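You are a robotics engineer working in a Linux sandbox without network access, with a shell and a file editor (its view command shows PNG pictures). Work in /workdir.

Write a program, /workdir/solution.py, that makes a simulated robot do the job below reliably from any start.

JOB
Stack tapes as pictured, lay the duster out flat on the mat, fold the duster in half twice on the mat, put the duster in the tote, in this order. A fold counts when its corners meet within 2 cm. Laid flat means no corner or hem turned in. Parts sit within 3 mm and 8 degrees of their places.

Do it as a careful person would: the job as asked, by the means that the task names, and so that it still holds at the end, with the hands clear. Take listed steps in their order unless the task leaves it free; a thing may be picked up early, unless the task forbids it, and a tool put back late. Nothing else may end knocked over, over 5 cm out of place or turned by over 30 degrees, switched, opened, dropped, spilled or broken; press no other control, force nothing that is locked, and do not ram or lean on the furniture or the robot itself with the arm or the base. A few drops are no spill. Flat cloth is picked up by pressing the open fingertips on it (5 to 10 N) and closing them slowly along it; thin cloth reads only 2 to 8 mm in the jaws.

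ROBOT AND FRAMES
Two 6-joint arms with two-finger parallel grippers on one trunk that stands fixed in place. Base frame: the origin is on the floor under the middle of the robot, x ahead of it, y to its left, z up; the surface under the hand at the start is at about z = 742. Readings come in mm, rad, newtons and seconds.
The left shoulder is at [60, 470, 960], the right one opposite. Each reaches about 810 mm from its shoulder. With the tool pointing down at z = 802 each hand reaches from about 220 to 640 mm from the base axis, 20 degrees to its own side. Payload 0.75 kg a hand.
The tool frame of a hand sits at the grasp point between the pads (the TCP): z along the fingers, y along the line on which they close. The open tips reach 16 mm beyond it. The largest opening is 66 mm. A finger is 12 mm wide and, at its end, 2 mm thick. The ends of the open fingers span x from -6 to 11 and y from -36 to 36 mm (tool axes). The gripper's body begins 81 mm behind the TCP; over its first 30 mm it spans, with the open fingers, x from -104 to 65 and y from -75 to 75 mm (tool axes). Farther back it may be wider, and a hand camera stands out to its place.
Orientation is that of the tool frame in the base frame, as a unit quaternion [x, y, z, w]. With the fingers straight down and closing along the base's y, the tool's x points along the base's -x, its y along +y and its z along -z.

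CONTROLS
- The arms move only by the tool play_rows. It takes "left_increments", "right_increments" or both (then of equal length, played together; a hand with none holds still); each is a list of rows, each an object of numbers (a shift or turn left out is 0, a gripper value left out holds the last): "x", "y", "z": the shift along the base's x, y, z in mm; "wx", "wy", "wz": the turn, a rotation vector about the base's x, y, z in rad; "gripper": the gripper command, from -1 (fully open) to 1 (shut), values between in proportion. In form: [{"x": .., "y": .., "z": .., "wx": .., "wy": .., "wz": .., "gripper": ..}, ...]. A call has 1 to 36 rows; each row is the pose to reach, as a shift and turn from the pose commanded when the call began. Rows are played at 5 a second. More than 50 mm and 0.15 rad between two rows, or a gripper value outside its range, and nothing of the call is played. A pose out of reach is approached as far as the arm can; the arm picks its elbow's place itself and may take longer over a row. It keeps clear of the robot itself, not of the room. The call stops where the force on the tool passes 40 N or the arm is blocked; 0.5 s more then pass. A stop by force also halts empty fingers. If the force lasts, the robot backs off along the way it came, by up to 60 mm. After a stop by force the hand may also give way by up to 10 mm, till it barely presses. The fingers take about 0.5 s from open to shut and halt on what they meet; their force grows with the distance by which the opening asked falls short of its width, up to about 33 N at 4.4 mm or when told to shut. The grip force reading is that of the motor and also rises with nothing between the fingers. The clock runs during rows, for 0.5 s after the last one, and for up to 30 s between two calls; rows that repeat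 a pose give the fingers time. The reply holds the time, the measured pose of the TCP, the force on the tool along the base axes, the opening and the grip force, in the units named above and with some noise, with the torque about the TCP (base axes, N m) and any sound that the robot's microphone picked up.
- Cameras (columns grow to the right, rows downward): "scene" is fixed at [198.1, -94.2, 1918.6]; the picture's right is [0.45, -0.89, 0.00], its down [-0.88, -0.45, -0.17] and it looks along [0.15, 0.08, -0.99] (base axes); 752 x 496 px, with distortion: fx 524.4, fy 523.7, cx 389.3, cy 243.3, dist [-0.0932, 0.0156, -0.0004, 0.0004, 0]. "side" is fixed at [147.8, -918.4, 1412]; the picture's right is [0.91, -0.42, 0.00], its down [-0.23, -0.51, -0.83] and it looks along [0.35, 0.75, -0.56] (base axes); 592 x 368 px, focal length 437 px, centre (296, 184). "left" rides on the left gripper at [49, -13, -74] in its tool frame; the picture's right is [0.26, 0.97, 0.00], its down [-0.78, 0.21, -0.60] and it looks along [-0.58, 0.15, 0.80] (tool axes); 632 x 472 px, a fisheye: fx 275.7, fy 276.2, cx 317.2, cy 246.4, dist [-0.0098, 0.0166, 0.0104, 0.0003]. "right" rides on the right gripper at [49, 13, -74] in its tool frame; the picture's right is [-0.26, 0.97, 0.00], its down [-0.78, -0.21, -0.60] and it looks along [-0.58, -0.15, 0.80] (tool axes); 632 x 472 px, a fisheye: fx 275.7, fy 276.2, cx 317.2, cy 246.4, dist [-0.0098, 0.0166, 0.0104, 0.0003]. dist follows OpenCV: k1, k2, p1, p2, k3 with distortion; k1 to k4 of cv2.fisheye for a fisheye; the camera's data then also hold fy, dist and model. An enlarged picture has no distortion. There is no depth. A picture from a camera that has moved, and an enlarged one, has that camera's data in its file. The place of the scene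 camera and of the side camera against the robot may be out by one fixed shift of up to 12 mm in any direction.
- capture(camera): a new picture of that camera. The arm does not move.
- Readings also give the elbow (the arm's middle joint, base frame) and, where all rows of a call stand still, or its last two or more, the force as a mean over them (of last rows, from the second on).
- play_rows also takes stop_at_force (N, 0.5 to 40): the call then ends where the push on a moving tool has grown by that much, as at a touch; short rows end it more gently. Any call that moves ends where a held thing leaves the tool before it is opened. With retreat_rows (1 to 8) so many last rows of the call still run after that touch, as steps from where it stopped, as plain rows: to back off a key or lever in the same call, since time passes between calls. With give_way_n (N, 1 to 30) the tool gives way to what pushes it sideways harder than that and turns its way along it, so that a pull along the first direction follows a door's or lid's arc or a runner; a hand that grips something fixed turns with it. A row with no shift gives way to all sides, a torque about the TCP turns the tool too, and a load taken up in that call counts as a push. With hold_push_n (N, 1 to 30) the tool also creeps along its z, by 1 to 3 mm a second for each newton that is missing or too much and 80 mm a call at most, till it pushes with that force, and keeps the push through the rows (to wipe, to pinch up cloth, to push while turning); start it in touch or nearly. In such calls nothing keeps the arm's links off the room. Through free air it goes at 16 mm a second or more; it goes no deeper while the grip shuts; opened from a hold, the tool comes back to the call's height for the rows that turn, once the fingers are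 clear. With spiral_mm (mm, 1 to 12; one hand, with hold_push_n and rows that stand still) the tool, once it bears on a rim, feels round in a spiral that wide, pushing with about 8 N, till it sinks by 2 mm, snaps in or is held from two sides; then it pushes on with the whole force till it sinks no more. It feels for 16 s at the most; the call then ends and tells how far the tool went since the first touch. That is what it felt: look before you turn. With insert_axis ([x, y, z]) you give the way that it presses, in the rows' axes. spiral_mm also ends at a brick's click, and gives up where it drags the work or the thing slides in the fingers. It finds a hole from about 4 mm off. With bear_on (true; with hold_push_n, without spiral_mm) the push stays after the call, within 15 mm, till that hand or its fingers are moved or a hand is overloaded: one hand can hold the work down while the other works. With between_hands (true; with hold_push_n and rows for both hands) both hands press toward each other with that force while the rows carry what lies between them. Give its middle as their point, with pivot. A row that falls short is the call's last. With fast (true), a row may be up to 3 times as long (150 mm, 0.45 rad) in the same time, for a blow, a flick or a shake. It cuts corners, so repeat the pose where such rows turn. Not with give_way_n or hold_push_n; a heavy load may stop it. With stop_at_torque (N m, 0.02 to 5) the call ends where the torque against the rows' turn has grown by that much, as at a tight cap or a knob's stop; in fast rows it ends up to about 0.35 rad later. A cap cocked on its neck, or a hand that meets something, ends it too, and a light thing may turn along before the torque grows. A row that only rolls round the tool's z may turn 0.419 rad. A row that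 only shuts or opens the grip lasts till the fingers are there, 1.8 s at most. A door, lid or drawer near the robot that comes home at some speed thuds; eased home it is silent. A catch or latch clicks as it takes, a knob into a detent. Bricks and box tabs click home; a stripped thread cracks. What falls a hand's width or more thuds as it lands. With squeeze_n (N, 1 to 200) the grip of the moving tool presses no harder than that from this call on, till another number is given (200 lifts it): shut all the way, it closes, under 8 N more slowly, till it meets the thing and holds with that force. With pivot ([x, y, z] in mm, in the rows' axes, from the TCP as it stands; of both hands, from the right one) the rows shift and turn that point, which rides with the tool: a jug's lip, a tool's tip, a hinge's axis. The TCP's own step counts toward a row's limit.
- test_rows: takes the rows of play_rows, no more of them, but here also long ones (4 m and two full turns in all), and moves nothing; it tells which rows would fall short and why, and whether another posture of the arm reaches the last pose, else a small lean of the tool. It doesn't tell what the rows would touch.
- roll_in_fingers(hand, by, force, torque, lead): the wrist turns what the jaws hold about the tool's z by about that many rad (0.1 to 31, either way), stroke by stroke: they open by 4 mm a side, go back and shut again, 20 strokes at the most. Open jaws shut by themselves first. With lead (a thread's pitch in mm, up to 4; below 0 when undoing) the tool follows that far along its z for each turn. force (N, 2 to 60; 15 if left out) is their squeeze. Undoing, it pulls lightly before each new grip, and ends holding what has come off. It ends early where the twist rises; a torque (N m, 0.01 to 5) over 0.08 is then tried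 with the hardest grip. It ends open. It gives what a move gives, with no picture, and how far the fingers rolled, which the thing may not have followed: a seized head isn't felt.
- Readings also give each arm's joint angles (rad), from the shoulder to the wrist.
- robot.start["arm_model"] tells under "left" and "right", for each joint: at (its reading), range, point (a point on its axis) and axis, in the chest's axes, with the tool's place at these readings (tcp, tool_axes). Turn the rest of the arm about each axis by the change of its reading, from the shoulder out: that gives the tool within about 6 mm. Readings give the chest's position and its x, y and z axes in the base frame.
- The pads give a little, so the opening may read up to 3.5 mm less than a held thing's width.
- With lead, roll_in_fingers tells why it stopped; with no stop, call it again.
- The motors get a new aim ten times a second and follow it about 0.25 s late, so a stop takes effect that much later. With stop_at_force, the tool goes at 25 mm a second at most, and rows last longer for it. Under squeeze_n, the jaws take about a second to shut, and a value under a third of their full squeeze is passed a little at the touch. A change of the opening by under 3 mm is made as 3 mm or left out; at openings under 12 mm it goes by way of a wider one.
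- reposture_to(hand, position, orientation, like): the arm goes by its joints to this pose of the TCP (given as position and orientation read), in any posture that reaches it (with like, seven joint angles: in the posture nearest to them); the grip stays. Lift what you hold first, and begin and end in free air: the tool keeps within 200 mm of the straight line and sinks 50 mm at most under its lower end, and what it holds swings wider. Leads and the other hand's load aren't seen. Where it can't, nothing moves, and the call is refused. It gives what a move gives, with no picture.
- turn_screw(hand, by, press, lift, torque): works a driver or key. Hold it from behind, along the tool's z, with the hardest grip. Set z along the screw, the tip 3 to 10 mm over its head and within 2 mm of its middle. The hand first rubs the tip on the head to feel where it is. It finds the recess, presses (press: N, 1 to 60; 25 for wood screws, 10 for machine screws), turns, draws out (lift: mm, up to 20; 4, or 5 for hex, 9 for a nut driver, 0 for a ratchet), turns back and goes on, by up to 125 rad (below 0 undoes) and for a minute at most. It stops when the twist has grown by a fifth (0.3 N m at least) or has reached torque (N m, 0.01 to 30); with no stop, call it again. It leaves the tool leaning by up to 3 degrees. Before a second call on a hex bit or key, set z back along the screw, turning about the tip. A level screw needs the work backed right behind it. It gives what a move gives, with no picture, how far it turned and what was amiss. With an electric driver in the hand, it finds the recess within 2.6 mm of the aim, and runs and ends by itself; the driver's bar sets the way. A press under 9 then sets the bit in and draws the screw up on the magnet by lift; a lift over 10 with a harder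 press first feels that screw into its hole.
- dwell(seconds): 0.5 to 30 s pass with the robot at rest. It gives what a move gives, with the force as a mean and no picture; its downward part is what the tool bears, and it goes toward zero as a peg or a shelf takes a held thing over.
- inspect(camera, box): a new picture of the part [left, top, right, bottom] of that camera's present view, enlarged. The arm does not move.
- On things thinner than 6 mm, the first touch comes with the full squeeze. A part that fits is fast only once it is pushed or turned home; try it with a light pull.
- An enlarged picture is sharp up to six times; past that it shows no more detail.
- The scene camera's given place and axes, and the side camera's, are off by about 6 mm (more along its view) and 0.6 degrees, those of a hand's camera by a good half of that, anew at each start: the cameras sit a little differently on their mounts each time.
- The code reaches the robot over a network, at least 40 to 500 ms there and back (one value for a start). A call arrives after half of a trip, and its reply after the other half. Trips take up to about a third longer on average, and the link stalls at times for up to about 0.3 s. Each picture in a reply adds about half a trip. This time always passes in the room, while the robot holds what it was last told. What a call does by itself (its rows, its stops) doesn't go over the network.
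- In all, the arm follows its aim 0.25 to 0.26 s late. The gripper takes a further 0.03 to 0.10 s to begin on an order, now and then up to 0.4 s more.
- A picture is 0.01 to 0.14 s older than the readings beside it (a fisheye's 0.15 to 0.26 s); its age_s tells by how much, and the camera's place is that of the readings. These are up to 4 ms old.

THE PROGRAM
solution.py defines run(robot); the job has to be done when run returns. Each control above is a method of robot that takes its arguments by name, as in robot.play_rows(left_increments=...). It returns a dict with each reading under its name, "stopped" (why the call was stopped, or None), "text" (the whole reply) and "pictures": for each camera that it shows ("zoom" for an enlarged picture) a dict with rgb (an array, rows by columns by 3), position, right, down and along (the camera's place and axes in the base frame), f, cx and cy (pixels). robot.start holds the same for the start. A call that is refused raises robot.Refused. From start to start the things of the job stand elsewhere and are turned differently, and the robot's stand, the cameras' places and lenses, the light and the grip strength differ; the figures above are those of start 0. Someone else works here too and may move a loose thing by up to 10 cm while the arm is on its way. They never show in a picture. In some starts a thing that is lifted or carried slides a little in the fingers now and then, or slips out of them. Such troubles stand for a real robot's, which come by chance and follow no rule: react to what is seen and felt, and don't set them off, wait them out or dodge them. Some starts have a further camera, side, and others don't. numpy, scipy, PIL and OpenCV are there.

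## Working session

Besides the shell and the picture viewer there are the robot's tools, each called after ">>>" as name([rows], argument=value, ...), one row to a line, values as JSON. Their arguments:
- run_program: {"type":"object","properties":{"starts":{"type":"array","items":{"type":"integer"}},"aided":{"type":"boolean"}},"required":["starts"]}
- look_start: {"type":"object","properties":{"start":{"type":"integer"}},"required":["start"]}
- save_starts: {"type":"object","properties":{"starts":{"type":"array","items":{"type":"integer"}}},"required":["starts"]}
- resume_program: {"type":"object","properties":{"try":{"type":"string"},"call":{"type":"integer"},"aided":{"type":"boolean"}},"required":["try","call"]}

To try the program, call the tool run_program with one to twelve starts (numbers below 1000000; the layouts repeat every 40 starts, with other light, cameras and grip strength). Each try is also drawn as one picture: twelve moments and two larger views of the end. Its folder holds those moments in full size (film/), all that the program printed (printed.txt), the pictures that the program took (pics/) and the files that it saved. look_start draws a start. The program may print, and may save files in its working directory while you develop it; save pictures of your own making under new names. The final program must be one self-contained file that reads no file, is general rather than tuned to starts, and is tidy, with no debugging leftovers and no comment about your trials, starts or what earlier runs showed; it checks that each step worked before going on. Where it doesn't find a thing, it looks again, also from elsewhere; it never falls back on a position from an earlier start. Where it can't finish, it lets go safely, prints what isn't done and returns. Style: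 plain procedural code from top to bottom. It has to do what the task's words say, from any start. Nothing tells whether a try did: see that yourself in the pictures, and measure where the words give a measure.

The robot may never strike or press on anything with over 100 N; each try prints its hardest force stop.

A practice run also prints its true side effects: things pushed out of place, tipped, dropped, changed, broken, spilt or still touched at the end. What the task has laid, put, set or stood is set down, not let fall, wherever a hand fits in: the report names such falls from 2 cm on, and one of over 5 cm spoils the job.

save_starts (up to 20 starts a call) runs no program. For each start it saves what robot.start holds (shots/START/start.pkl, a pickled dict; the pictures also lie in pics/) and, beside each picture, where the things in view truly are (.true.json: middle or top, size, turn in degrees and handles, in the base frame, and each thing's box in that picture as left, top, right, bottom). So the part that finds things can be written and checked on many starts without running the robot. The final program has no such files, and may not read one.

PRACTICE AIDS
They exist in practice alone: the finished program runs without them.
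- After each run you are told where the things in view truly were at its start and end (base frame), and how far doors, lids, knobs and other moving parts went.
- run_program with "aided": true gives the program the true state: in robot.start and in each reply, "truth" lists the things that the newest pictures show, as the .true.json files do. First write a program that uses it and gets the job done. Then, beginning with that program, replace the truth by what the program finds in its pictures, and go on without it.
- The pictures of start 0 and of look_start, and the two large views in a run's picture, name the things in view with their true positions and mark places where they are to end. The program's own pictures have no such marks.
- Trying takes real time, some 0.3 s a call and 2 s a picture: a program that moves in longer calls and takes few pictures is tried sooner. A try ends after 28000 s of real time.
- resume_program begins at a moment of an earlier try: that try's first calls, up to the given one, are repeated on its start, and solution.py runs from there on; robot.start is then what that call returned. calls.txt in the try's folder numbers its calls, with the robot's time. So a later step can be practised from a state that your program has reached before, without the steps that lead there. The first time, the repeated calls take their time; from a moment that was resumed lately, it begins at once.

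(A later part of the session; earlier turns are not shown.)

```bash
cd /workdir; cat src/d_calib.py src/e_tapes.py
```

```text
# ---------------------------------------------------------------- the mat and the calibration

def on_mat(x, y):
    """The place x ahead of and y to the left of the mat's middle, along the mat's own edges."""
    middle, yaw = state["mat"]
    return middle + x * heading(yaw) + y * across(heading(yaw))


def mat_outline(mat):
    """Points on the mat's rim, with the rim's direction and its outward normal."""
    middle, yaw = mat
    axes = np.array([heading(yaw), across(heading(yaw))])
    corners = middle + (MAT_HALF * [[-1, -1], [1, -1], [1, 1], [-1, 1]]) @ axes
    shares = np.linspace(0.03, 0.97, 24)
    points = np.array([at(a + s * (b - a), MAT_Z) for a, b in zip(corners, np.roll(corners, -1, 0)) for s in shares])
    tangents = np.repeat(unit(np.c_[np.roll(corners, -1, 0) - corners, np.zeros(4)]), len(shares), 0)
    return points, tangents, np.cross(tangents, UP)


def mat_edge(pic, pose, width, mat=None):
    """The mat's rim as the picture shows it: grey within, bright without."""
    dim, strong = smooth(pic["rgb"].min(2), 0.8), smooth(pic["rgb"].max(2), 0.8)
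    white = np.percentile(dim, 88)

    def strength(lines):
        low, high = sample(dim, lines), sample(strong, lines)
        inside, outside = low[:, :-12], low[:, 12:]
        fits = (inside > 0.15 * white) & (inside < 0.68 * outside) & (outside > 0.45 * white)
        return rise(low) * (fits & (high[:, :-12] < 1.7 * inside))

    points, tangents, normals = mat_outline(mat or state["mat"])
    pixels, normals = edge_normals(pic, points, tangents, normals, pose)
    pixels, height = strongest_steps(pixels, normals, width, strength)
    seen = height > 0.04 * white
    return points[seen], pixels[seen], normals[seen]


def find_mat(pic):
    """The mat's middle and yaw: the grey rectangle with bright table all round."""
    step = 4.0
    colours, origin = plan_view(pic, (500, 0), 700, MAT_Z, step)
    grey = np.log(np.maximum(colours.min(2), 0) + 15)
    half = np.round(MAT_HALF / step).astype(int)
    centre = (grey.shape[1] - 1) / 2
    best = (-np.inf,)
    for yaw in np.radians(np.arange(-45, 46, 2)):
        warp = cv2.getRotationMatrix2D((centre, centre), -np.degrees(yaw), 1)
        turned = cv2.warpAffine(grey, warp, grey.shape[::-1], borderMode=cv2.BORDER_REPLICATE)
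        bands = cv2.blur(turned, (2 * half[1], 3)), cv2.blur(turned, (3, 2 * half[0]))
        contrasts = [np.roll(bands[axis], side * (half[axis] + 2), axis) - np.roll(bands[axis], side * (half[axis] - 2), axis)
                     for axis in (0, 1) for side in (-1, 1)]
        score = (np.mean(contrasts, axis=0) + np.min(contrasts, axis=0)) / 2
        row, column = np.unravel_index(score.argmax(), score.shape)
        if score.max() > best[0]:
            column, row = cv2.invertAffineTransform(warp) @ (column, row, 1)
            best = (score.max(), origin + step * np.array([row, column]), yaw)
    if best[0] < 0.25:
        return None
    values = np.r_[best[1], best[2]]
    for width in (8, 4):
        _, pixels, normals = edge = mat_edge(pic, pic["pose"], width, (values[:2], values[2]))
        local = (edge[0][:, :2] - values[:2]) @ np.array([heading(values[2]), across(heading(values[2]))]).T

        def misfit(v):
            places = v[:2] + local @ np.array([heading(v[2]), across(heading(v[2]))])
            return edge_misfit(pic, (np.c_[places, np.full(len(places), MAT_Z)], pixels, normals), pic["pose"])

        if len(pixels) < 40:
            return None
        values = least_squares(misfit, values, loss="soft_l1", x_scale=[1, 1, 0.005]).x
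    return values[:2], values[2]


def calibrate_scene():
    """Find the mat, then set the scene camera's pose so that the mat's rim fits its enlarged picture."""
    for _ in range(3):
        state["scene"] = look("scene")
        state["mat"] = find_mat(state["scene"])
        if state["mat"]:
            break
    else:
        raise Unfinished("the mat was not found")
    place, axes = state["scene_pose"] = state["scene"]["pose"]
    middle = at(state["mat"][0], MAT_Z)
    pic = look_closely(middle, 280)

    def posed(v):
        return middle + turn(v[3:]) @ (place - middle) + v[:3], turn(v[3:]) @ axes

    values = np.zeros(6)
    for width in (10, 4):
        edge = mat_edge(pic, posed(values), width)
        values = least_squares(lambda v: np.r_[edge_misfit(pic, edge, posed(v)), v[:3] / 20, v[3:] / 0.012],
                               values, loss="soft_l1", f_scale=0.5, x_scale=[1] * 3 + [0.002] * 3).x
    state["scene"]["pose"] = state["scene_pose"] = posed(values)


def finger_outline():
    """Points on the edges of the open fingers that the hand camera sees against the room (tool frame)."""
    points, tangents, normals = [], [], []
    for side in (-1, 1):
        edges = [((0, 33 * side, 16), (1, 0, 0), (0, -side, 0), np.linspace(2, 8, 6)),
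                 ((0, 33 * side, 16), (-0.356, 0.097 * side, -1), (0, -side, 0), np.linspace(3, 28, 8)),
                 ((9.8, 34.9 * side, 16), (0.197, 0.448 * side, -1), (1, 0, 0), np.linspace(3, 25, 8))]
        for start, tangent, normal, distances in edges:
            points += [np.add(start, np.multiply(tangent, d)) for d in distances]
            tangents += [tangent] * len(distances)
            normals += [normal] * len(distances)
    return np.array(points), np.array(tangents, float), np.array(normals, float)


def camera_in_tool(pic):
    place, rotation = pic["read"]
    return rotation.T @ (pic["given"][0] - place), rotation.T @ pic["given"][1]


def finger_edge(pics):
    """The fingers' edges in a hand's pictures, which tell how the camera sits on its mount."""
    pic = pics[-1]
    grey = smooth(np.sort([p["rgb"].mean(2) for p in pics], axis=0)[-2:].mean(0), 0.7)
    place, axes = camera_in_tool(pic)
    points, tangents, normals = finger_outline()
    shifts = np.mgrid[-12:12.1:1, -12:12.1:1, -12:12.1:2].reshape(3, -1).T @ axes.T
    seen = [sample(np.log(grey + 10), project(pic, ((points + side * normals)[None] - shifts[:, None]).reshape(-1, 3),
                                              (place, axes))) for side in (1.2, -1.2)]
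    pose = place + shifts[np.nan_to_num(seen[0] - seen[1]).reshape(len(shifts), -1).mean(1).argmax()], axes
    pixels, normals = edge_normals(pic, points, tangents, normals, pose)
    pixels, _ = strongest_steps(pixels, normals, 6, lambda lines: rise(sample(grey, lines)))
    return pic, (points, pixels, normals)


ERROR_SPREAD = np.array([0.012] * 3 + [0.035] * 3 + [0.008, 0.008, 0.015] + [15, 15, 4] + [4] * 3 + [0.006] * 3)


def fit_errors(hand, slack=0.5):
    """Fit the arm's errors to all that its camera has seen of the mat's rim and of the fingers."""
    def misfit(scaled):
        errors = scaled * ERROR_SPREAD
        parts = [edge_misfit(pic, pic["edge"], hand_camera_pose(pic, errors)) for pic in state["views"][hand]]
        if hand in state["fingers"]:
            pic, edge = state["fingers"][hand]
            parts.append(0.5 * edge_misfit(pic, edge, mounted(camera_in_tool(pic), errors)))
        misses = np.concatenate(parts)
        return np.r_[slack * np.sign(misses) * np.sqrt(np.log1p((misses / slack) ** 2)), 0.5 * scaled]

    state["errors"][hand] = ERROR_SPREAD * least_squares(misfit, state["errors"][hand] / ERROR_SPREAD, max_nfev=15).x


def calibrate_hand(hand):
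    """Look at the mat from several poses and fit the arm's errors."""
    side = SIDE[hand]
    views = state["views"][hand]
    for x, y, height, twist, lean in ((-150, 150, 230, 0.0, 0.0), (-160, 130, 140, -0.9, 0.0), (-160, -20, 150, -0.3, 0.3),
                                      (-60, 60, 190, 0.5, 0.45), (-40, 180, 130, 0.9, 0.0), (20, 150, 150, 0.0, 0.3)):
        point = at(on_mat(x, side * y), MAT_Z + height)
        yaw = outward(hand, point) - side * twist
        move({hand: [reaching(hand, point, yaw, lean)]}, step=45, rest=4, widths={hand: OPENING})
        trust_reading(hand, 0.3)
        views.append(look(hand))
    state["fingers"][hand] = finger_edge(views)
    for width in (45, 25, 10, 4):
        for pic in views:
            pic["edge"] = mat_edge(pic, hand_camera_pose(pic, state["errors"][hand]), width)
        fit_errors(hand, max(0.6, width / 6))
    misses = np.concatenate([edge_misfit(pic, pic["edge"], hand_camera_pose(pic, state["errors"][hand])) for pic in views])
    return (abs(misses) < 1.5).sum() > 150


def begin(robot):
    state.clear()
    start = robot.start
    state.update(robot=robot, reading=start, missed=[], cut={}, fingers={}, views={hand: [] for hand in HANDS},
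                 errors={hand: np.zeros(18) for hand in HANDS},
                 shoulder={hand: np.add(start["chest position"], start["arm_model"][hand]["point"][1]) for hand in HANDS})
    state["aim"] = {hand: read_pose(hand) for hand in HANDS}


def calibrate():
    park()
    calibrate_scene()
    for hand in HANDS:
        if not any(calibrate_hand(hand) for _ in range(2)):
            raise Unfinished("the %s hand could not be calibrated" % hand)
        park([hand])


# ---------------------------------------------------------------- seeing the tapes and the tote

def colour_of(rgb):
    """A colour's name, by its hue, which glare does not change."""
    red, green, blue = rgb - rgb.min()
    if max(red, green, blue) < (0.38 if blue > max(red, green) else 0.17) * (rgb.max() + 20):
        return "black"
    return "blue" if blue > max(red, green) else "green" if green > 2 * red else "red" if red > 2.5 * green else "yellow"


def circle(centre, radius, rotation=np.eye(3), count=48):
    angles = np.linspace(0, 2 * np.pi, count, endpoint=False)
    return centre + radius * np.column_stack([np.cos(angles), np.sin(angles), 0 * angles]) @ rotation.T


def colour_around(pic, centre):
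    """The colour of most of the face of a tape whose top has this centre."""
    pixels = project(pic, circle(centre, 23.5))
    colours = np.column_stack([sample(smooth(pic["rgb"][..., i], 1), pixels) for i in range(3)])
    names = [colour_of(rgb) for rgb in colours if np.isfinite(rgb).all()] or [None]
    return max(set(names), key=names.count)


def core_shade(colours):
    """Brightness in which a tape's cardboard core stands out from its face, whatever its colour."""
    return np.log(np.maximum(colours.min(-1), 0) + 15)


def peg_shade(colours):
    """Brightness in which the peg's top stands out from the chamfer round it."""
    return 3 * np.log(np.maximum(colours[..., :2].mean(-1), 0) + 15)


def tape_evidence(shade_at):
    """Along one radius: a core brighter than the hole, and either brighter than the face or a rim further out."""
    hole, core, face, rim, beyond = (shade_at(radius) for radius in (13.9, 16.7, 19.5, 26.5, 31.5))
    return np.clip(core - hole, -0.3, 0.3) + np.clip(np.maximum(core - face, abs(rim - beyond) - abs(face - rim)), -0.3, 0.3)


def held_tape_evidence(shade_at):
    """Along one radius: a core brighter than the face, whatever shows through the hole."""
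    return np.clip(2 * (shade_at(16.7) - shade_at(19.3)), -0.6, 0.6)


def peg_evidence(shade_at):
    """Along one radius: an even top, a darker chamfer and then something else."""
    middle, top, chamfer, beyond = (shade_at(radius) for radius in (7.5, 10.0, 12.7, 15.6))
    return 1.3 * np.clip(top - chamfer - abs(middle - top), -0.3, 0.3) + 0.7 * np.minimum(abs(beyond - chamfer), 0.3)


def find_rings(pic, shade, evidence, middle, half, z):
    """Centres of the round things on the level z near middle that give evidence all round, best first."""
    step, margin = 0.8, 42
    colours, origin = plan_view(pic, middle, np.add(half, margin * step), z, step)
    values = shade(smooth(colours, 0.6))
    rows, columns = np.subtract(values.shape, 2 * margin)

    def shifted(offset):
        row, column = margin + np.round(offset / step).astype(int)
        return values[row:row + rows, column:column + columns]

    score = smooth(np.mean([evidence(lambda radius: shifted(radius * heading(angle)))
                            for angle in np.linspace(0, 2 * np.pi, 24, endpoint=False)], axis=0), 0.8)
    peaks = np.argwhere((score > 0.33) & (score == cv2.dilate(score, np.ones((51, 51), np.uint8))))
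    if DEV.get('scores') is not None: DEV['scores'].append(np.sort(score[score == cv2.dilate(score, np.ones((51, 51), np.uint8))])[::-1][:6])  # DEV
    return [at(origin + step * (peak + margin), z) for peak in sorted(peaks, key=lambda peak: -score[tuple(peak)])]


def fit_ring(pic, shade, radius, centre, rotation, freedoms):
    """Refine the pose of a circle that is bright within; freedoms lists the shifts (0 to 2) and turns (3 to 5) to vary."""
    values = smooth(shade(pic["rgb"].astype(np.float32)), 1.0)

    def posed(free):
        change = np.zeros(6)
        change[freedoms] = free
        return centre + rotation @ change[:3], rotation @ turn(change[3:] / 20)

    def contrast(free):
        place, axes = posed(free)
        inner, outer = (sample(values, project(pic, circle(place, radius + gap, axes))) for gap in (-0.6, 0.6))
        return np.nan_to_num(np.tanh(1.5 * (inner - outer))).mean()

    free = np.zeros(len(freedoms))
    for size in (2.0, 0.7):
        simplex = np.vstack([free, free + size * np.eye(len(free))])
        free = minimize(lambda v: -contrast(v), free, method="Nelder-Mead",
                        options=dict(initial_simplex=simplex, xatol=0.03, fatol=1e-4)).x
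    return (*posed(free), contrast(free))


def find_tapes(pic, middle, half, z=MAT_Z + TAPE_HEIGHT - 1):
    """The centre of each tape's top, by colour."""
    tapes = {}
    for centre in find_rings(pic, core_shade, tape_evidence, middle, half, z):
        tapes.setdefault(colour_around(pic, centre), centre)
    return tapes


def find_tote(pic):
    """The tote's middle and the yaw of its long side, or None."""
    colours, origin = plan_view(pic, on_mat(0, -335), 330, TOTE_RIM_Z, 2.0)
    red, green, blue = np.moveaxis(colours, -1, 0)
    mask = ((blue - red > 0.3 * (blue + 15)) & (blue > green)).astype(np.uint8)
    mask = cv2.morphologyEx(mask, cv2.MORPH_OPEN, np.ones((2, 2), np.uint8))
    for contour in cv2.findContours(mask, cv2.RETR_EXTERNAL, cv2.CHAIN_APPROX_SIMPLE)[0]:
        middle, size, angle = cv2.minAreaRect((origin + 2 * contour[:, 0, ::-1] - 1).astype(np.float32))
        if max(size) > 200 and DEV.get('scores') is not None: DEV['scores'].append(np.round(size))  # DEV
        if np.allclose(sorted(size)[::-1], 2 * TOTE_HALF, atol=22):
            return np.array(middle), wrap(np.radians(angle + 90 * (size[1] > size[0])), np.pi)
    return None


def tote_point(x, y):
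    middle, yaw = state["tote"]
    return middle + x * heading(yaw) + y * across(heading(yaw))


def see_tote():
    """Clear the view and note where the tote stands now."""
    park()
    for pic in (lambda: look("scene"), lambda: look_closely(at(on_mat(0, -335), MAT_Z), 330), lambda: look("right")):
        state["tote"] = find_tote(pic())
        if state["tote"]:
            return
    raise Unfinished("the tote was not found")


def is_stacked(level):
    """Whether the tape of this level shows on the peg."""
    top = at(tote_point(-PEG_OFFSET, 0), TOTE_FLOOR_Z + (level + 1) * TAPE_HEIGHT)
    return colour_around(look_closely(top, 90), top) == TAPE_ORDER[level]


def see_tapes(colour):
    """The loose tapes, searched for until the one of this colour is among them."""
    tapes = {}
    for camera, y in (("scene", 330), ("scene", -160), ("left", 350), ("left", 80), ("right", -100), ("right", -335)):
        middle = at(on_mat(0, y), MAT_Z)
        if camera in HANDS:
            move({camera: [reaching(camera, at(on_mat(0, y), 940))]}, step=45, rest=2)
        found = find_tapes(look(camera) if camera in HANDS else look_closely(middle, 330), middle, (220, 290))
        tapes.update({name: top for name, top in found.items() if norm(top[:2] - tote_point(-PEG_OFFSET, 0)) > 30})
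        park()
        if colour in tapes:
            return tapes
    raise Unfinished("the %s tape was not found" % colour)


# ---------------------------------------------------------------- stacking the tapes

def handover_spot():
    """A place on the mat that both hands reach."""
    return np.array([on_mat(-130, 0)[0], state["shoulder"]["right"][1] + 455])


def tape_grip(hand, top, obstacles):
    """The rotation in which the hand can take the tape with most room for its fingers, or None."""
    obstacles = obstacles[norm(obstacles - top[:2]) > TAPE_RADIUS + 3]
    spot = at(handover_spot(), MAT_Z)
    needed = least_lean(hand, spot, outward(hand, spot), spare=30) if hand == "left" else 0.0
    options = []
    for twist in np.linspace(-1.5, 1.5, 21):
        yaw = outward(hand, top) + twist
        lean = least_lean(hand, at(top, MAT_Z), yaw, most=0.6, spare=14)
        if lean is not None:
            room = min(norm(obstacles - top[:2] - side * 36 * across(heading(yaw))).min() for side in (-1, 1))
            options.append((max(0, 17 - room) + 2 * abs(twist) + 5 * lean, yaw, max(lean, needed)))
    return tool(*min(options)[1:]) if options else None


def obstacles_round(colour, tapes):
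    """Points on the outline of everything that a finger should not land on."""
    walls = [(-160, -115), (160, -115), (160, 115), (-160, 115), (-160, -115), (-70, -115), (-70, 115)]
    parts = [line(tote_point(*a), tote_point(*b), 60) for a, b in zip(walls, walls[1:])]
    parts.append(circle(at(tote_point(-PEG_OFFSET, 0), 0), TAPE_RADIUS)[:, :2])
    parts += [circle(top, TAPE_RADIUS)[:, :2] for name, top in tapes.items() if name != colour]
    duster = cloth_outline(state["scene"], on_mat(0, 100), (260, 560))
    return np.vstack(parts + ([] if duster is None else [duster]))


def holds_tape(hand):
    return 50 < grip_width(hand) < 61


def held_tape(hand):
    """The pose of the held tape's top."""
    place, rotation = where(hand)
    return place + rotation @ state["held"][0], rotation @ state["held"][1]


def note_held_tape(hand, top, axes):
    place, rotation = where(hand)
    state["held"] = rotation.T @ (top - place), rotation.T @ axes


def measure_held_tape(hand, pic):
    """See how the tape sits in the fingers now."""
    top, axes = held_tape(hand)
    guesses = [centre for drop in (0, 4, 8, 12, -4)
               for centre in find_rings(pic, core_shade, held_tape_evidence, top, 14, top[2] - drop)[:1]]
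    fits = [fit_ring(pic, core_shade, CORE_RADIUS, centre, axes, [0, 1, 2, 4]) for centre in guesses]
    if fits:
        note_held_tape(hand, *max(fits, key=lambda fit: fit[2])[:2])
    note('held', hand, len(fits), state['held'][0], np.degrees(np.arcsin(state['held'][1][0, 2])).round(1), [round(float(f[2]), 2) for f in fits])  # DEV


def tape_pose(hand, xy, z):
    """The hand's pose that holds the tape level over xy with its underside at z."""
    rotation = turn(outward(hand, xy) * UP) @ state["held"][1].T
    return at(xy, z + TAPE_HEIGHT) - rotation @ state["held"][0], rotation


def carry_tape(hand, stops, step=30.0, rest=0, **options):
    """Take the tape through stops (xy, underside); tells whether it is still held."""
    move({hand: [tape_pose(hand, *stop) for stop in stops]}, step, rest, **options)
    return holds_tape(hand)


def underside(hand):
    return held_tape(hand)[0][2] - TAPE_HEIGHT


def pick_tape(hand, colour, tapes):
    """Grip the tape across its rim; tells whether that worked."""
    for _ in range(4):
        top = tapes[colour]
        rotation = tape_grip(hand, top, obstacles_round(colour, tapes))
        if rotation is None:
            return False
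        route = [reaching(hand, at(top, 860), yaw_of(rotation))] if tip(hand)[2] > 860 else []
        move({hand: route + [tip_pose(top + 42 * UP, rotation)]}, rest=1, widths={hand: OPENING})
        seen = find_tapes(look(hand), top, 130)
        note('pick', hand, colour, top, seen.get(colour), 'twist %.2f' % wrap(yaw_of(rotation) - outward(hand, top)), 'lean %.2f' % norm(tilt_of(rotation)))  # DEV
        if colour not in seen:
            return False
        tapes.update(seen)
        if norm(seen[colour] - top) < 10:
            break
    else:
        return False
    top = tapes[colour]
    grip = at(top[:2] + 1.5 * heading(outward(hand, top)), top[2] - 15)
    trust_reading(hand)
    move({hand: [tip_pose(grip + 25 * UP, rotation)]}, step=12, rest=1)
    settle({hand: tip_pose(grip + 23 * UP, rotation)}, 2.0, 5.0, 2)
    trust_reading(hand)
    move({hand: [tip_pose(grip, rotation)]}, step=12, rest=1)
    show(hand, 'round tape %s' % grip)  # DEV
    if tip(hand)[2] > grip[2] + 6:
        return False
    set_grip({hand: 0.0}, 3)
    note_held_tape(hand, top, turn(yaw_of(rotation) * UP))
    return holds_tape(hand)


def lower_tape(hand, xy, z):
    """Lower the held tape until its underside rests at z; tells whether it got there."""
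    for _ in range(3):
        state["aim"][hand][0][2] = read_pose(hand)[0][2]
        if not carry_tape(hand, [(xy, z - 1.5)], 10, 1, stop_at_force=20):
            return False
        show(hand, 'lowered %.1f' % (underside(hand) - z))  # DEV
        if underside(hand) < z + 3:
            return True
    return False


def hand_over_tape():
    """The left hand sets its tape down where the right one reaches it."""
    spot, here = handover_spot(), held_tape("left")[0][:2]
    if not carry_tape("left", [(here, MAT_Z + 50), ((spot[0], 0.7 * here[1] + 0.3 * spot[1]), MAT_Z + 42), (spot, MAT_Z + 30)], rest=1):
        return False
    measure_held_tape("left", look("left"))
    return lower_tape("left", spot, MAT_Z) or holds_tape("left")


def put_tape_down(hand):
    """Set the held tape down on the mat, coming from above."""
    here, spot = held_tape(hand)[0][:2], handover_spot()
    if carry_tape(hand, [(here, PEG_TOP_Z + 30), (spot, PEG_TOP_Z + 30), (spot, MAT_Z + 25)]):
        lower_tape(hand, spot, MAT_Z)


def find_peg():
    """With a tape in the right hand, look straight down on the peg; its place, or None."""
    rough = tote_point(-PEG_OFFSET, 0)
    view, here = rough + 45 * heading(outward("right", rough)), held_tape("right")[0][:2]
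    beside = view + unit(here - view) * min(norm(here - view), 170)
    way = [(here, MAT_Z + 50), (beside, MAT_Z + 60)] if underside("right") < PEG_TOP_Z else []
    if not carry_tape("right", way + [(beside if way else here, PEG_TOP_Z + 35), (view, PEG_TOP_Z + 24)], rest=1):
        return None
    pic = look("right")
    measure_held_tape("right", pic)
    keep_pic('peg', pic)  # DEV
    for centre in find_rings(pic, peg_shade, peg_evidence, rough, 20, PEG_TOP_Z):
        return fit_ring(pic, peg_shade, PEG_TOP_RADIUS, centre, np.eye(3), [0, 1])[0][:2]
    return None


def thread_tape(level):
    """Slide the right hand's tape down the peg onto the stack; tells whether it got there."""
    for _ in range(4):
        peg = find_peg()
        note('peg', peg, tote_point(-PEG_OFFSET, 0))  # DEV
        if not holds_tape("right"):
            return False
        if peg is None:
            carry_tape("right", [(on_mat(-100, -100), PEG_TOP_Z + 30)])
            state["tote"] = find_tote(look("scene")) or state["tote"]
            continue
        trust_reading("right")
        carry_tape("right", [(peg, PEG_TOP_Z + 12)], 20, 1)
        settle({"right": tape_pose("right", peg, PEG_TOP_Z + 7)}, 1.2, 4.0, 3)
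        trust_reading("right")
        note('over peg', held_tape('right')[0] - at(peg, PEG_TOP_Z + 19))  # DEV
        if not carry_tape("right", [(peg, PEG_TOP_Z - 12)], 7, 1, stop_at_force=15):
            return False
        note('on peg', held_tape('right')[0] - at(peg, PEG_TOP_Z + 19)); show('right')  # DEV
        if underside("right") < PEG_TOP_Z - 7 and lower_tape("right", peg, TOTE_FLOOR_Z + level * TAPE_HEIGHT):
            return True
        carry_tape("right", [(held_tape("right")[0][:2], PEG_TOP_Z + 40)], 15)
    if holds_tape("right"):
        put_tape_down("right")
    return False


def leave_tape(hand):
    """Open the hand and lift it straight off."""
    if grip_width(hand) < 62:
        set_grip({hand: OPENING}, 2)
    here, yaw = tip(hand), yaw_of(aimed(hand)[1])
    move({hand: [raised(aimed(hand), 40), reaching(hand, at(here, max(here[2] + 40, 875)), yaw)]}, step=25)


def stack_tape(level):
    colour = TAPE_ORDER[level]
    for _ in range(8):
        see_tote()
        if is_stacked(level):
            return
        state["scene"] = look("scene")
        tapes = see_tapes(colour)
        top = tapes[colour]
        if least_lean("right", at(top, MAT_Z), outward("right", top), most=0.2, spare=8) is None:
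            passed = pick_tape("left", colour, tapes) and hand_over_tape()
            leave_tape("left")
            if not passed:
                continue
            tapes[colour] = at(handover_spot(), MAT_Z + TAPE_HEIGHT)
            park()
        if pick_tape("right", colour, tapes):
            thread_tape(level)
        leave_tape("right")
    raise Unfinished("the %s tape could not be put on the peg" % colour)
```

```bash
cd /workdir; cat src/f_cloth.py src/g_grip.py
```

```text
# ---------------------------------------------------------------- seeing the duster

def yellowness(colours):
    red, green, blue = np.moveaxis(colours, -1, 0)
    return (np.minimum(red, 1.15 * green) - blue) / (np.maximum(red, green) + 20) * (green > 0.5 * red)


def cloth_outline(pic, middle, half, z=MAT_Z + 2, least_area=6000):
    """The outline of the largest yellow patch, anticlockwise with a point every mm, or None."""
    colours, origin = plan_view(pic, middle, half, z, 1.0)
    mask = (smooth(yellowness(colours), 0.8) > 0.3).astype(np.uint8)
    mask = cv2.morphologyEx(mask, cv2.MORPH_OPEN, np.ones((3, 3), np.uint8))
    contours = cv2.findContours(mask, cv2.RETR_EXTERNAL, cv2.CHAIN_APPROX_NONE)[0]
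    if not contours or max(map(cv2.contourArea, contours)) < least_area:
        return None
    points = max(contours, key=cv2.contourArea)[:, 0, ::-1] + origin
    if cv2.contourArea(points.astype(np.float32), True) < 0:
        points = points[::-1]
    points = gaussian_filter1d(points, 1.2, axis=0, mode="wrap")
    closed = np.vstack([points, points[:1]])
    run = np.r_[0, np.cumsum(norm(np.diff(closed, axis=0)))]
    return np.column_stack([np.interp(np.arange(0, run[-1], 1.0), run, closed[:, i]) for i in (0, 1)])


def see_duster(idle=HANDS):
    """Take the idle hands out of the view; a close picture of the duster and its outline."""
    park(idle)
    for camera in ("scene", "scene", "left", "right"):
        rough = cloth_outline(look(camera), on_mat(0, 60), (280, 600))
        if rough is None:
            continue
        middle = (rough.min(0) + rough.max(0)) / 2
        radius = norm(rough - middle).max() + 25
        pic = look_closely(at(middle, MAT_Z), radius)
        outline = cloth_outline(pic, middle, radius)
        if outline is not None:
            log_cloth(pic, outline)  # DEV
            return pic, outline
    raise Unfinished("the duster was not found")


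def openness(outline):
    """The share of the whole duster's area that the outline holds."""
    return cv2.contourArea(outline.astype(np.float32)) / DUSTER_SIDE ** 2


def angles_along(outline, span):
    """The inner angle at each point of the outline, between the points span mm before and after it."""
    before, after = np.roll(outline, span, 0) - outline, np.roll(outline, -span, 0) - outline
    return (bearing(before.T) - bearing(after.T)) % (2 * np.pi)


def hem_likeness(pic, outline):
    """How much each point of the outline looks like a bare hem, from 0 to 1.

    Unlike most folds a hem runs straight, has no shading along its rim and cuts the twill at 45 degrees."""
    inward = across(unit(np.roll(outline, -6, 0) - np.roll(outline, 6, 0)).T).T
    places = outline[:, None] + np.arange(2, 21)[:, None] * inward[:, None]
    pixels = project(pic, np.insert(places.reshape(-1, 2), 2, MAT_Z + 2, axis=1)).reshape(places.shape)
    strip = np.log(np.nan_to_num(sample(pic["rgb"][..., :2].sum(2, dtype=float), pixels)) + 5)
    shading = np.ptp(gaussian_filter1d(strip[:, :9], 6, axis=0, mode="wrap"), axis=1)
    ripple = (smooth(strip, 1) - smooth(strip, 3))[:, 1:]
    ripple /= np.sqrt(smooth(ripple ** 2, 4) + 0.005 ** 2)
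    run, depth = np.indices(ripple.shape)
    waves = [np.exp(2j * np.pi * (run + slope * depth) / TWILL_PITCH) for slope in (-1, 1)]
    twill = np.max([abs(gaussian_filter1d((ripple * wave).mean(1), 13, mode="wrap")) for wave in waves], axis=0)
    bend = angles_along(outline, 10) - np.pi
    return gaussian_filter1d(np.exp(-(shading / 0.065) ** 2 - (bend / 0.35) ** 2) * np.minimum(twill / 0.16, 1), 5, mode="wrap")


def stretch(outline, first, last):
    """The part of the outline from one index to another."""
    return np.roll(outline, -first, 0)[:(last - first) % len(outline) + 1]


def bulge(points):
    """How far points stray from the line between the first and the last."""
    return abs((points - points[0]) @ across(unit(points[-1] - points[0]))).max()


def fit_box(outline):
    """The corners, anticlockwise, where the four main sides of a roughly oblong outline meet."""
    corners = cv2.boxPoints(cv2.minAreaRect(outline.astype(np.float32))).astype(float)
    corners = corners if cv2.contourArea(corners.astype(np.float32), True) > 0 else corners[::-1]
    for _ in range(2):
        ends = [norm(outline - corner).argmin() for corner in corners]
        lines = []
        for first, last in zip(ends, np.roll(ends, -1)):
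            side = stretch(outline, first, last)
            side = side[len(side) // 7:len(side) - len(side) // 7]
            if len(side) < 20:
                return corners
            lines.append(cv2.fitLine(side.astype(np.float32), cv2.DIST_HUBER, 0, 0.01, 0.01).reshape(2, 2))
        for k in range(4):
            (way, point), (next_way, next_point) = lines[k - 1], lines[k]
            if abs(across(next_way) @ way) > 0.5:
                corners[k] = point + way * (across(next_way) @ (next_point - point)) / (across(next_way) @ way)
    return corners


def depths_in(outline, corners):
    """How deep each point of the outline lies within the polygon with these corners."""
    return np.array([cv2.pointPolygonTest(corners.astype(np.float32), (float(x), float(y)), True) for x, y in outline])


def box_misfit(outline, corners):
    """How far the outline stays from each corner, and how far it strays from the sides."""
    return np.array([norm(outline - corner).min() for corner in corners]), abs(depths_in(outline, corners)).max()


def from_mat(points):
    """Places in the mat's own axes."""
    middle, yaw = state["mat"]
    return (np.asarray(points)[..., :2] - middle) @ np.array([heading(yaw), across(heading(yaw))]).T


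def sides_of(corners):
    return norm(np.roll(corners, -1, 0) - corners)


def overhang(points):
    """How far points lie outside the mat."""
    return (abs(from_mat(points)) - MAT_HALF).max()


def lies_flat(outline, tolerance):
    """Whether the outline is the whole square on the mat, with every corner out."""
    corners = fit_box(outline)
    gaps, stray = box_misfit(outline, corners)
    note('flat? open %.3f' % openness(outline), 'sides', sides_of(corners), 'gaps', gaps, 'stray %.1f' % stray, 'at', from_mat(corners).round().tolist())  # DEV
    return (openness(outline) > 0.98 - tolerance / 600 and sides_of(corners).min() > DUSTER_SIDE - 4 - 0.6 * tolerance
            and max(*gaps, stray) < tolerance and overhang(corners) < 14)


def weave_at(pic, corner, axes, reach, z):
    """The cloth's fine speckle round a corner, a pixel a mm along two axes from -reach to 50 + reach."""
    steps = np.arange(-reach, 50 + reach, 0.5)
    places = corner + steps[:, None, None] * axes[0] + steps[None, :, None] * axes[1]
    pixels = project(pic, np.insert(places.reshape(-1, 2), 2, z, axis=1)).reshape(places.shape).astype(np.float32)
    colours = cv2.remap(pic["rgb"].astype(np.float32), pixels, None, cv2.INTER_LINEAR)
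    shade = smooth(np.log(colours[..., :2].sum(2) + 5), 1.0)[::2, ::2]
    cloth = cv2.erode((yellowness(colours)[::2, ::2] > 0.3).astype(np.float32), np.ones((5, 5), np.uint8))
    return np.clip(shade - smooth(shade * cloth, 2.2) / np.maximum(smooth(cloth, 2.2), 1e-3), -0.03, 0.03) * cloth


def inward_axes(corners, index):
    """The directions of the two sides that leave a box's corner, at right angles."""
    first = unit(unit(corners[(index + 1) % 4] - corners[index]) - across(unit(corners[index - 1] - corners[index])))
    return np.array([first, across(first)])


def note_weave(outline):
    """Note the speckle at the flat duster's corners, by which they are known when they lie on other layers."""
    corners = fit_box(outline)
    weaves = [weave_at(look_closely(at(corners[i] + 25 * inward_axes(corners, i).sum(0), MAT_Z), 65), corners[i], inward_axes(corners, i), 0, MAT_Z + 2)
              for i in np.argsort(from_mat(corners)[:, 0])]
    state["weave"] = dict(near=weaves[:2], far=weaves[2:])


def top_corner(outline, towards, hem, z):
    """Where the top layer has a corner of the flat duster's near or far hem, at the outline's corner that lies towards a bearing; or None."""
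    corners, reach = fit_box(outline), 36
    index = np.argmax(corners @ heading(towards))
    corner, axes = corners[index], inward_axes(corners, index)
    pic = look_closely(at(corner + 25 * axes.sum(0), MAT_Z), 75)
    best = (0.0,)
    for angle in np.radians(np.arange(-15, 16, 3)):
        turned = axes @ np.array([heading(angle), across(heading(angle))])
        view = weave_at(pic, corner, turned, reach, z)
        for weave in state["weave"][hem] + [weave.T for weave in state["weave"][hem]]:
            score = cv2.matchTemplate(view[10:, 10:], np.ascontiguousarray(weave[10:, 10:]), cv2.TM_CCORR_NORMED)
            if score.max() > best[0]:
                best = score.max(), corner + (np.array(np.unravel_index(score.argmax(), score.shape)) - reach) @ turned
                r, c = np.unravel_index(score.argmax(), score.shape); fine = cv2.matchTemplate(view[r:r + 28, c:c + 28], np.ascontiguousarray(weave[4:24, 4:24]), cv2.TM_CCORR_NORMED).max()  # DEV
    keep_pic('p_top', pic, corner=corner, axes=axes, weave=state['weave'], hem=hem); note('top corner', hem, 'score %.2f fine %.2f' % (best[0], fine), from_mat(best[1]), 'box', from_mat(corner))  # DEV
    return best[1] if best[0] > 0.33 else None


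# ---------------------------------------------------------------- taking hold of the duster

def clear_of_body(pose):
    """Whether the gripper keeps clear of the plate on which the arms stand."""
    points = pose[0] + GRIPPER_HULL @ pose[1].T
    return not ((points[:, 0] < BODY_FRONT_X + 18) & (points[:, 2] < BODY_TOP_Z + 12)).any()


def parting_lean(span):
    """How far two hands lean toward each other so that their bodies keep apart with the fingertips span apart."""
    return np.interp(span, (120, 240), (0.55, 0))


def keep_apart(left, right):
    """Whether the grippers at these poses leave a gap between them."""
    axis = at(unit((left[0] - right[0])[:2]), 0)
    return ((left[0] + GRIPPER_HULL @ left[1].T) @ axis).min() > ((right[0] + GRIPPER_HULL @ right[1].T) @ axis).max() + 8


def nearest():
    """The least x on the mat at which a hem can be taken, clear of the robot's body and of the mat's rim."""
    return max(-154, BODY_FRONT_X + 105 - state["mat"][0][0])


def spot_at(outline, index, freedom=0.8):
    """A place just inside the outline, the bearing that leads inward there, and how far a grip may turn from it."""
    point, before, after = (outline[(index + step) % len(outline)] for step in (0, -28, 28))
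    inward = across(unit(unit(after - point) + unit(point - before)))
    return point + (17 if freedom > 0.6 else 10) * inward, bearing(inward), freedom


def plan_grip(hand, outline, spot, inside=HEM_SPAN / 2 - GRIP_MARGIN, least=0.0):
    """The best way for the hand to take the cloth at a spot: (cost, place, rotation, inward direction), or None.

    The place lies inside mm within the edge, and the hand leans by least or more."""
    anchor, middle, freedom = spot
    polygon, options = outline.astype(np.float32), []
    for angle in middle + np.linspace(-freedom, freedom, 9):
        way = heading(angle)
        depth = next((d for d in range(40) if cv2.pointPolygonTest(polygon, tuple(anchor - d * way), False) < 0), 40)
        place = anchor + (inside - depth) * way
        yaw = outward(hand, place) + wrap(angle + np.pi / 2 - outward(hand, place), np.pi)
        lean = least_lean(hand, at(place, MAT_Z), yaw, most=0.72, spare=12)
        lean = lean if lean is None else max(lean, least)
        on_table = from_mat(place)[0] > -MAT_HALF[0] - 5
        if lean is not None and on_table and clear_of_body(tip_pose(at(place, MAT_Z), turn(at(-0.08 * across(way), 0)) @ tool(yaw, lean))):
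            options.append((lean + 0.4 * abs(angle - middle), place, tool(yaw, lean), way))
    return min(options, key=lambda option: option[0]) if options else None


def holds_cloth(hands):
    return all(0.4 < grip_width(hand) < 20 for hand in hands)


def roll_of(hand):
    """The slope of the line between the two fingertips."""
    return np.arcsin(where(hand)[1][2, 1])


def press(rolls, push, rows=3):
    """Press the fingertips on the cloth at these slopes; returns each hand's slope and height."""
    paths = {}
    for hand, roll in rolls.items():
        place, rotation = aimed(hand)
        axis = unit(np.cross(rotation[:, 1], UP))
        paths[hand] = [tip_pose(place + rotation @ TIP, turn(np.clip(roll - roll_of(hand), -0.14, 0.14) * axis) @ rotation)] * rows
    play(paths, hold_push_n=push, insert_axis=[0, 0, -1])
    return {hand: np.array([roll_of(hand), tip(hand)[2]]) for hand in rolls}


def bed_fingers(hands, push=7.0):
    """Rock the pressing hands to find the slope at which they sink lowest, where both fingertips bear."""
    rolls = {hand: 0.0 for hand in hands}
    press(rolls, push, 7)
    for _ in range(2):
        up, down = (press({hand: rolls[hand] + rock for hand in hands}, push) for rock in (0.065, -0.065))
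        shifts = {hand: (up[hand][0] + down[hand][0]) / 2 - (up[hand][1] - down[hand][1]) / grip_width(hand) - rolls[hand] for hand in hands}
        rolls = {hand: rolls[hand] + np.clip(shifts[hand], -0.07, 0.07) for hand in hands}
        note('bed', {h: (np.degrees([up[h][0], down[h][0], rolls[h]]).round(1).tolist(), round(float(up[h][1]), 2), round(float(down[h][1]), 2)) for h in hands})  # DEV
        if max(map(abs, shifts.values())) < 0.04:
            break
    for _ in range(3):
        press(rolls, push)
        if max(abs(roll_of(hand) - rolls[hand]) for hand in hands) < 0.01:
            break


def hover(grips, opening):
    """Bring the fingertips over their places (hand: (xy, rotation))."""
    routes = {}
    for hand, (xy, rotation) in grips.items():
        above = at(xy - 90 * rotation[:2, 2], MAT_Z + 150)
        routes[hand] = [leaning(hand, above, rotation), leaning(hand, at(xy, MAT_Z + 60), rotation)]
    return move(routes, rest=1, widths={hand: opening for hand in grips})


def touch_down(grips):
    """Lower the fingertips onto their places (hand: (xy, rotation)) and bed them; tells whether they got there."""
    for height in (32, 15, 1):
        for hand in grips:
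            trust_reading(hand)
        if not move({hand: [tip_pose(at(xy, MAT_Z + height), rotation)] for hand, (xy, rotation) in grips.items()}, step=12):
            return False
    for hand in grips: show(hand, 'near %s' % (tip(hand) - at(grips[hand][0], MAT_Z)))  # DEV
    bed_fingers(grips)
    return True


def shut_and_lift(hands):
    """Shut the fingers and raise the hands clear; tells whether every hand has the cloth."""
    set_grip({hand: 0.0 for hand in hands}, 1)
    move({hand: [leaning(hand, aimed(hand)[0] + aimed(hand)[1] @ TIP + 45 * UP, aimed(hand)[1])] for hand in hands}, step=12, rest=1)
    for hand in hands:
        trust_reading(hand)
        show(hand, 'lifted')  # DEV
    return holds_cloth(hands)


def pinch_up(hands):
    """Close the pressing fingers slowly, which gathers the top layer, and lift."""
    for _ in range(4):
        start = max(map(grip_width, hands)) - 4
        openings = np.linspace(max(start, 12), 12, max(1, round((start - 7) / 5)))
        if play({hand: [aimed(hand)] * len(openings) for hand in hands}, {hand: openings for hand in hands}):
            break
        play({hand: [aimed(hand)] * 4 for hand in hands}, hold_push_n=7, insert_axis=[0, 0, -1])
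    for hand in hands: show(hand, 'pinched')  # DEV
    return shut_and_lift(hands)


def outer_finger(hand, way):
    """The tip of the finger that lies against the direction way."""
    closing = where(hand)[1][:, 1]
    return tip(hand) - np.sign(closing[:2] @ way) * grip_width(hand) / 2 * closing


def scissor(ways, travels, steps):
    """Press with each hand's finger that lies against its direction and move it by the hand's travel.

    Each step gives the share of that travel, the opening and the roll that lifts the other finger."""
    starts = {hand: (outer_finger(hand, way), where(hand)[1]) for hand, way in ways.items()}
    trace = {hand: [] for hand in ways}  # DEV
    for share, opening, roll in steps:
        paths = {}
        for hand, way in ways.items():
            start, rotation = starts[hand]
            rolled = turn(at(-roll * across(way), 0)) @ rotation
            finger = at(start[:2] + share * travels[hand], outer_finger(hand, way)[2])
            paths[hand] = [leaning(hand, finger + np.sign(rolled[:2, 1] @ way) * opening / 2 * rolled[:, 1], rolled)] * 3
        play(paths, {hand: opening for hand in ways}, hold_push_n=4, insert_axis=[0, 0, -1])
        for hand, way in ways.items(): d = outer_finger(hand, way) - starts[hand][0]; e = d[:2] - share * travels[hand]; trace[hand].append('%.0f/%.0f/%.0f' % (e @ way, e @ across(way), d[2]))  # DEV
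    note('swept', {h: ' '.join(t) for h, t in trace.items()})  # DEV


def sweep_up(inward, span=HEM_SPAN):
    """While one finger pins the cloth, the other sweeps up every layer of its edge (hand: direction into the cloth); then lift."""
    scissor(inward, {hand: (span - 8) * way for hand, way in inward.items()}, line((0, span, 0), (1, 12, 0.12), 6))
    return shut_and_lift(inward)


def take(plans, sweep=None):
    """Carry out planned grips (hand: plan), by a pinch or by a sweep that wide; tells whether every hand has the cloth."""
    grips = {hand: plan[1:3] for hand, plan in plans.items()}
    note('take', {h: (from_mat(p[1]).round().tolist(), round(float(np.degrees(bearing(p[3])))), round(float(norm(tilt_of(p[2]))), 2)) for h, p in plans.items()}, sweep)  # DEV
    held = (hover(grips, sweep or HEM_SPAN) and touch_down(grips)
            and (sweep_up({hand: plan[3] for hand, plan in plans.items()}, sweep) if sweep else pinch_up(plans)))
    state["missed"] = [] if held else state["missed"] + [plan[1] for plan in plans.values()]
    return held


def shifted(hand, by, height):
    """The hand's pose with the fingertips moved by a plane vector and set to a height over the mat."""
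    place, rotation = aimed(hand)
    return tip_pose(at((place + rotation @ TIP)[:2] + by, MAT_Z + height), rotation)


def slide(goals):
    """Draw the top layer along under the pressing fingertips until they are at goals (hand: xy)."""
    for _ in range(4):
        rest = {hand: goal - tip(hand)[:2] for hand, goal in goals.items()}
        longest = max(map(norm, rest.values()))
        if longest < 2:
            break
        shares = np.minimum(np.arange(1, longest / 6 + 2) * 6 / longest, 1)
        if not play({hand: [shifted(hand, share * rest[hand], tip(hand)[2] - MAT_Z) for share in shares] for hand in goals},
                    hold_push_n=DEV.get('push', 3), insert_axis=[0, 0, -1]):
            break


def come_down(grips, ways):
    """Bring the shut fingertips down on places (hand: (xy, rotation)), aslant along ways; tells whether they got there."""
    for height, lead in ((50, 7), (24, 7), (13, 7), (2, 0)):
        over = {hand: (xy - lead * unit(ways[hand]), rotation) for hand, (xy, rotation) in grips.items()}
        if not (hover(over, 0) if height == 50 else move({hand: [tip_pose(at(xy, MAT_Z + height), rotation)] for hand, (xy, rotation) in over.items()}, 8)):
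            return False
        for hand in grips:
            trust_reading(hand, height > 20)
    return True


def pat(grips, draws, goals):
    """Flatten the cloth at places (hand: (xy, rotation)) with shut fingers, then draw these spots to goals.

    The fingertips first go on by draws (hand: plane vector), so that a curled edge trails behind them."""
    if not come_down(grips, draws):
        return
    play({hand: [aimed(hand)] * 3 for hand in grips}, hold_push_n=DEV.get('push', 3), insert_axis=[0, 0, -1])
    landed = {hand: tip(hand)[:2] - grips[hand][0] for hand in grips}
    z0 = {hand: round(tip(hand)[2] - MAT_Z, 1) for hand in grips}  # DEV
    slide({hand: grips[hand][0] + landed[hand] + draws[hand] for hand in grips})
    z1 = {hand: round(tip(hand)[2] - MAT_Z, 1) for hand in grips}  # DEV
    for hand in grips: snap(hand, 'pat', (190, 110, 450, 310)) if DEV.get('patpics') else 0  # DEV
    slide({hand: goals[hand] + landed[hand] for hand in grips})
    for hand in grips: note('patted', hand, 'landed', landed[hand], 'miss', tip(hand)[:2] - goals[hand] - landed[hand], 'z', z0[hand], z1[hand], round(tip(hand)[2] - MAT_Z, 1))  # DEV
    move({hand: [shifted(hand, 0, 50)] for hand in grips}, 15)


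def hand_yaw(hand):
    """The hand's yaw, counted from its arm's bearing so that it tells how far the wrist is wound."""
    place, rotation = aimed(hand)
    return outward(hand, place) + wrap(yaw_of(rotation) - outward(hand, place))


def carry(routes, yaws, step=25.0, rest=0):
    """Take the fingertips through points (hand: list), turning the hands evenly to yaws; tells whether they still hold."""
    poses = {}
    for hand, points in routes.items():
        start = hand_yaw(hand)
        poses[hand] = []
        for index, point in enumerate(points):
            twist = np.clip(start + (index + 1) / len(points) * (yaws[hand] - start) - outward(hand, point), -2.6, 2.6)
            gap = (routes.get(OTHER[hand], points)[index] - point)[:2]
            rotation = tool(outward(hand, point) + twist, parting_lean(norm(gap)) * (len(routes) > 1), bearing(gap))
            poses[hand].append(leaning(hand, point, rotation))
    move(poses, step, rest)
    return holds_cloth(routes)


def release(hands=HANDS):
    """Open the fingers slowly and draw the hands back, up and apart."""
    openings = np.linspace(14, 30, 3)
    play({hand: [aimed(hand)] * len(openings) for hand in hands}, {hand: openings for hand in hands})
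    routes = {}
    for hand in hands:
        place, rotation = aimed(hand)
        point = place + rotation @ TIP
        away = 45 * unit((point - tip(OTHER[hand]))[:2]) * (len(hands) > 1)
        routes[hand] = [leaning(hand, point + 60 * UP, rotation), leaning(hand, point + at(away - 70 * rotation[:2, 2], 130), rotation)]
    move(routes, 20)


def give_up(hands=HANDS):
    """Set down whatever the hands still hold and let go of it."""
    note('GIVE UP', {h: grip_width(h) for h in hands})  # DEV
    holding = [hand for hand in hands if 0.3 < grip_width(hand) < 20 and tip(hand)[2] > MAT_Z + 15]
    empty = [hand for hand in hands if hand not in holding]
    if empty:
        release(empty)
    if holding:
        park(empty)
        middle = np.mean([tip(hand) for hand in holding], axis=0)
        shift = at((on_mat(nearest() + 80, 0)[0], 0) - middle[:2], 0) * (middle[2] > MAT_Z + 100)
        carry({hand: [tip(hand) + shift, at(tip(hand) + shift, MAT_Z + 18)] for hand in holding}, {hand: hand_yaw(hand) for hand in holding})
        release(holding)
```

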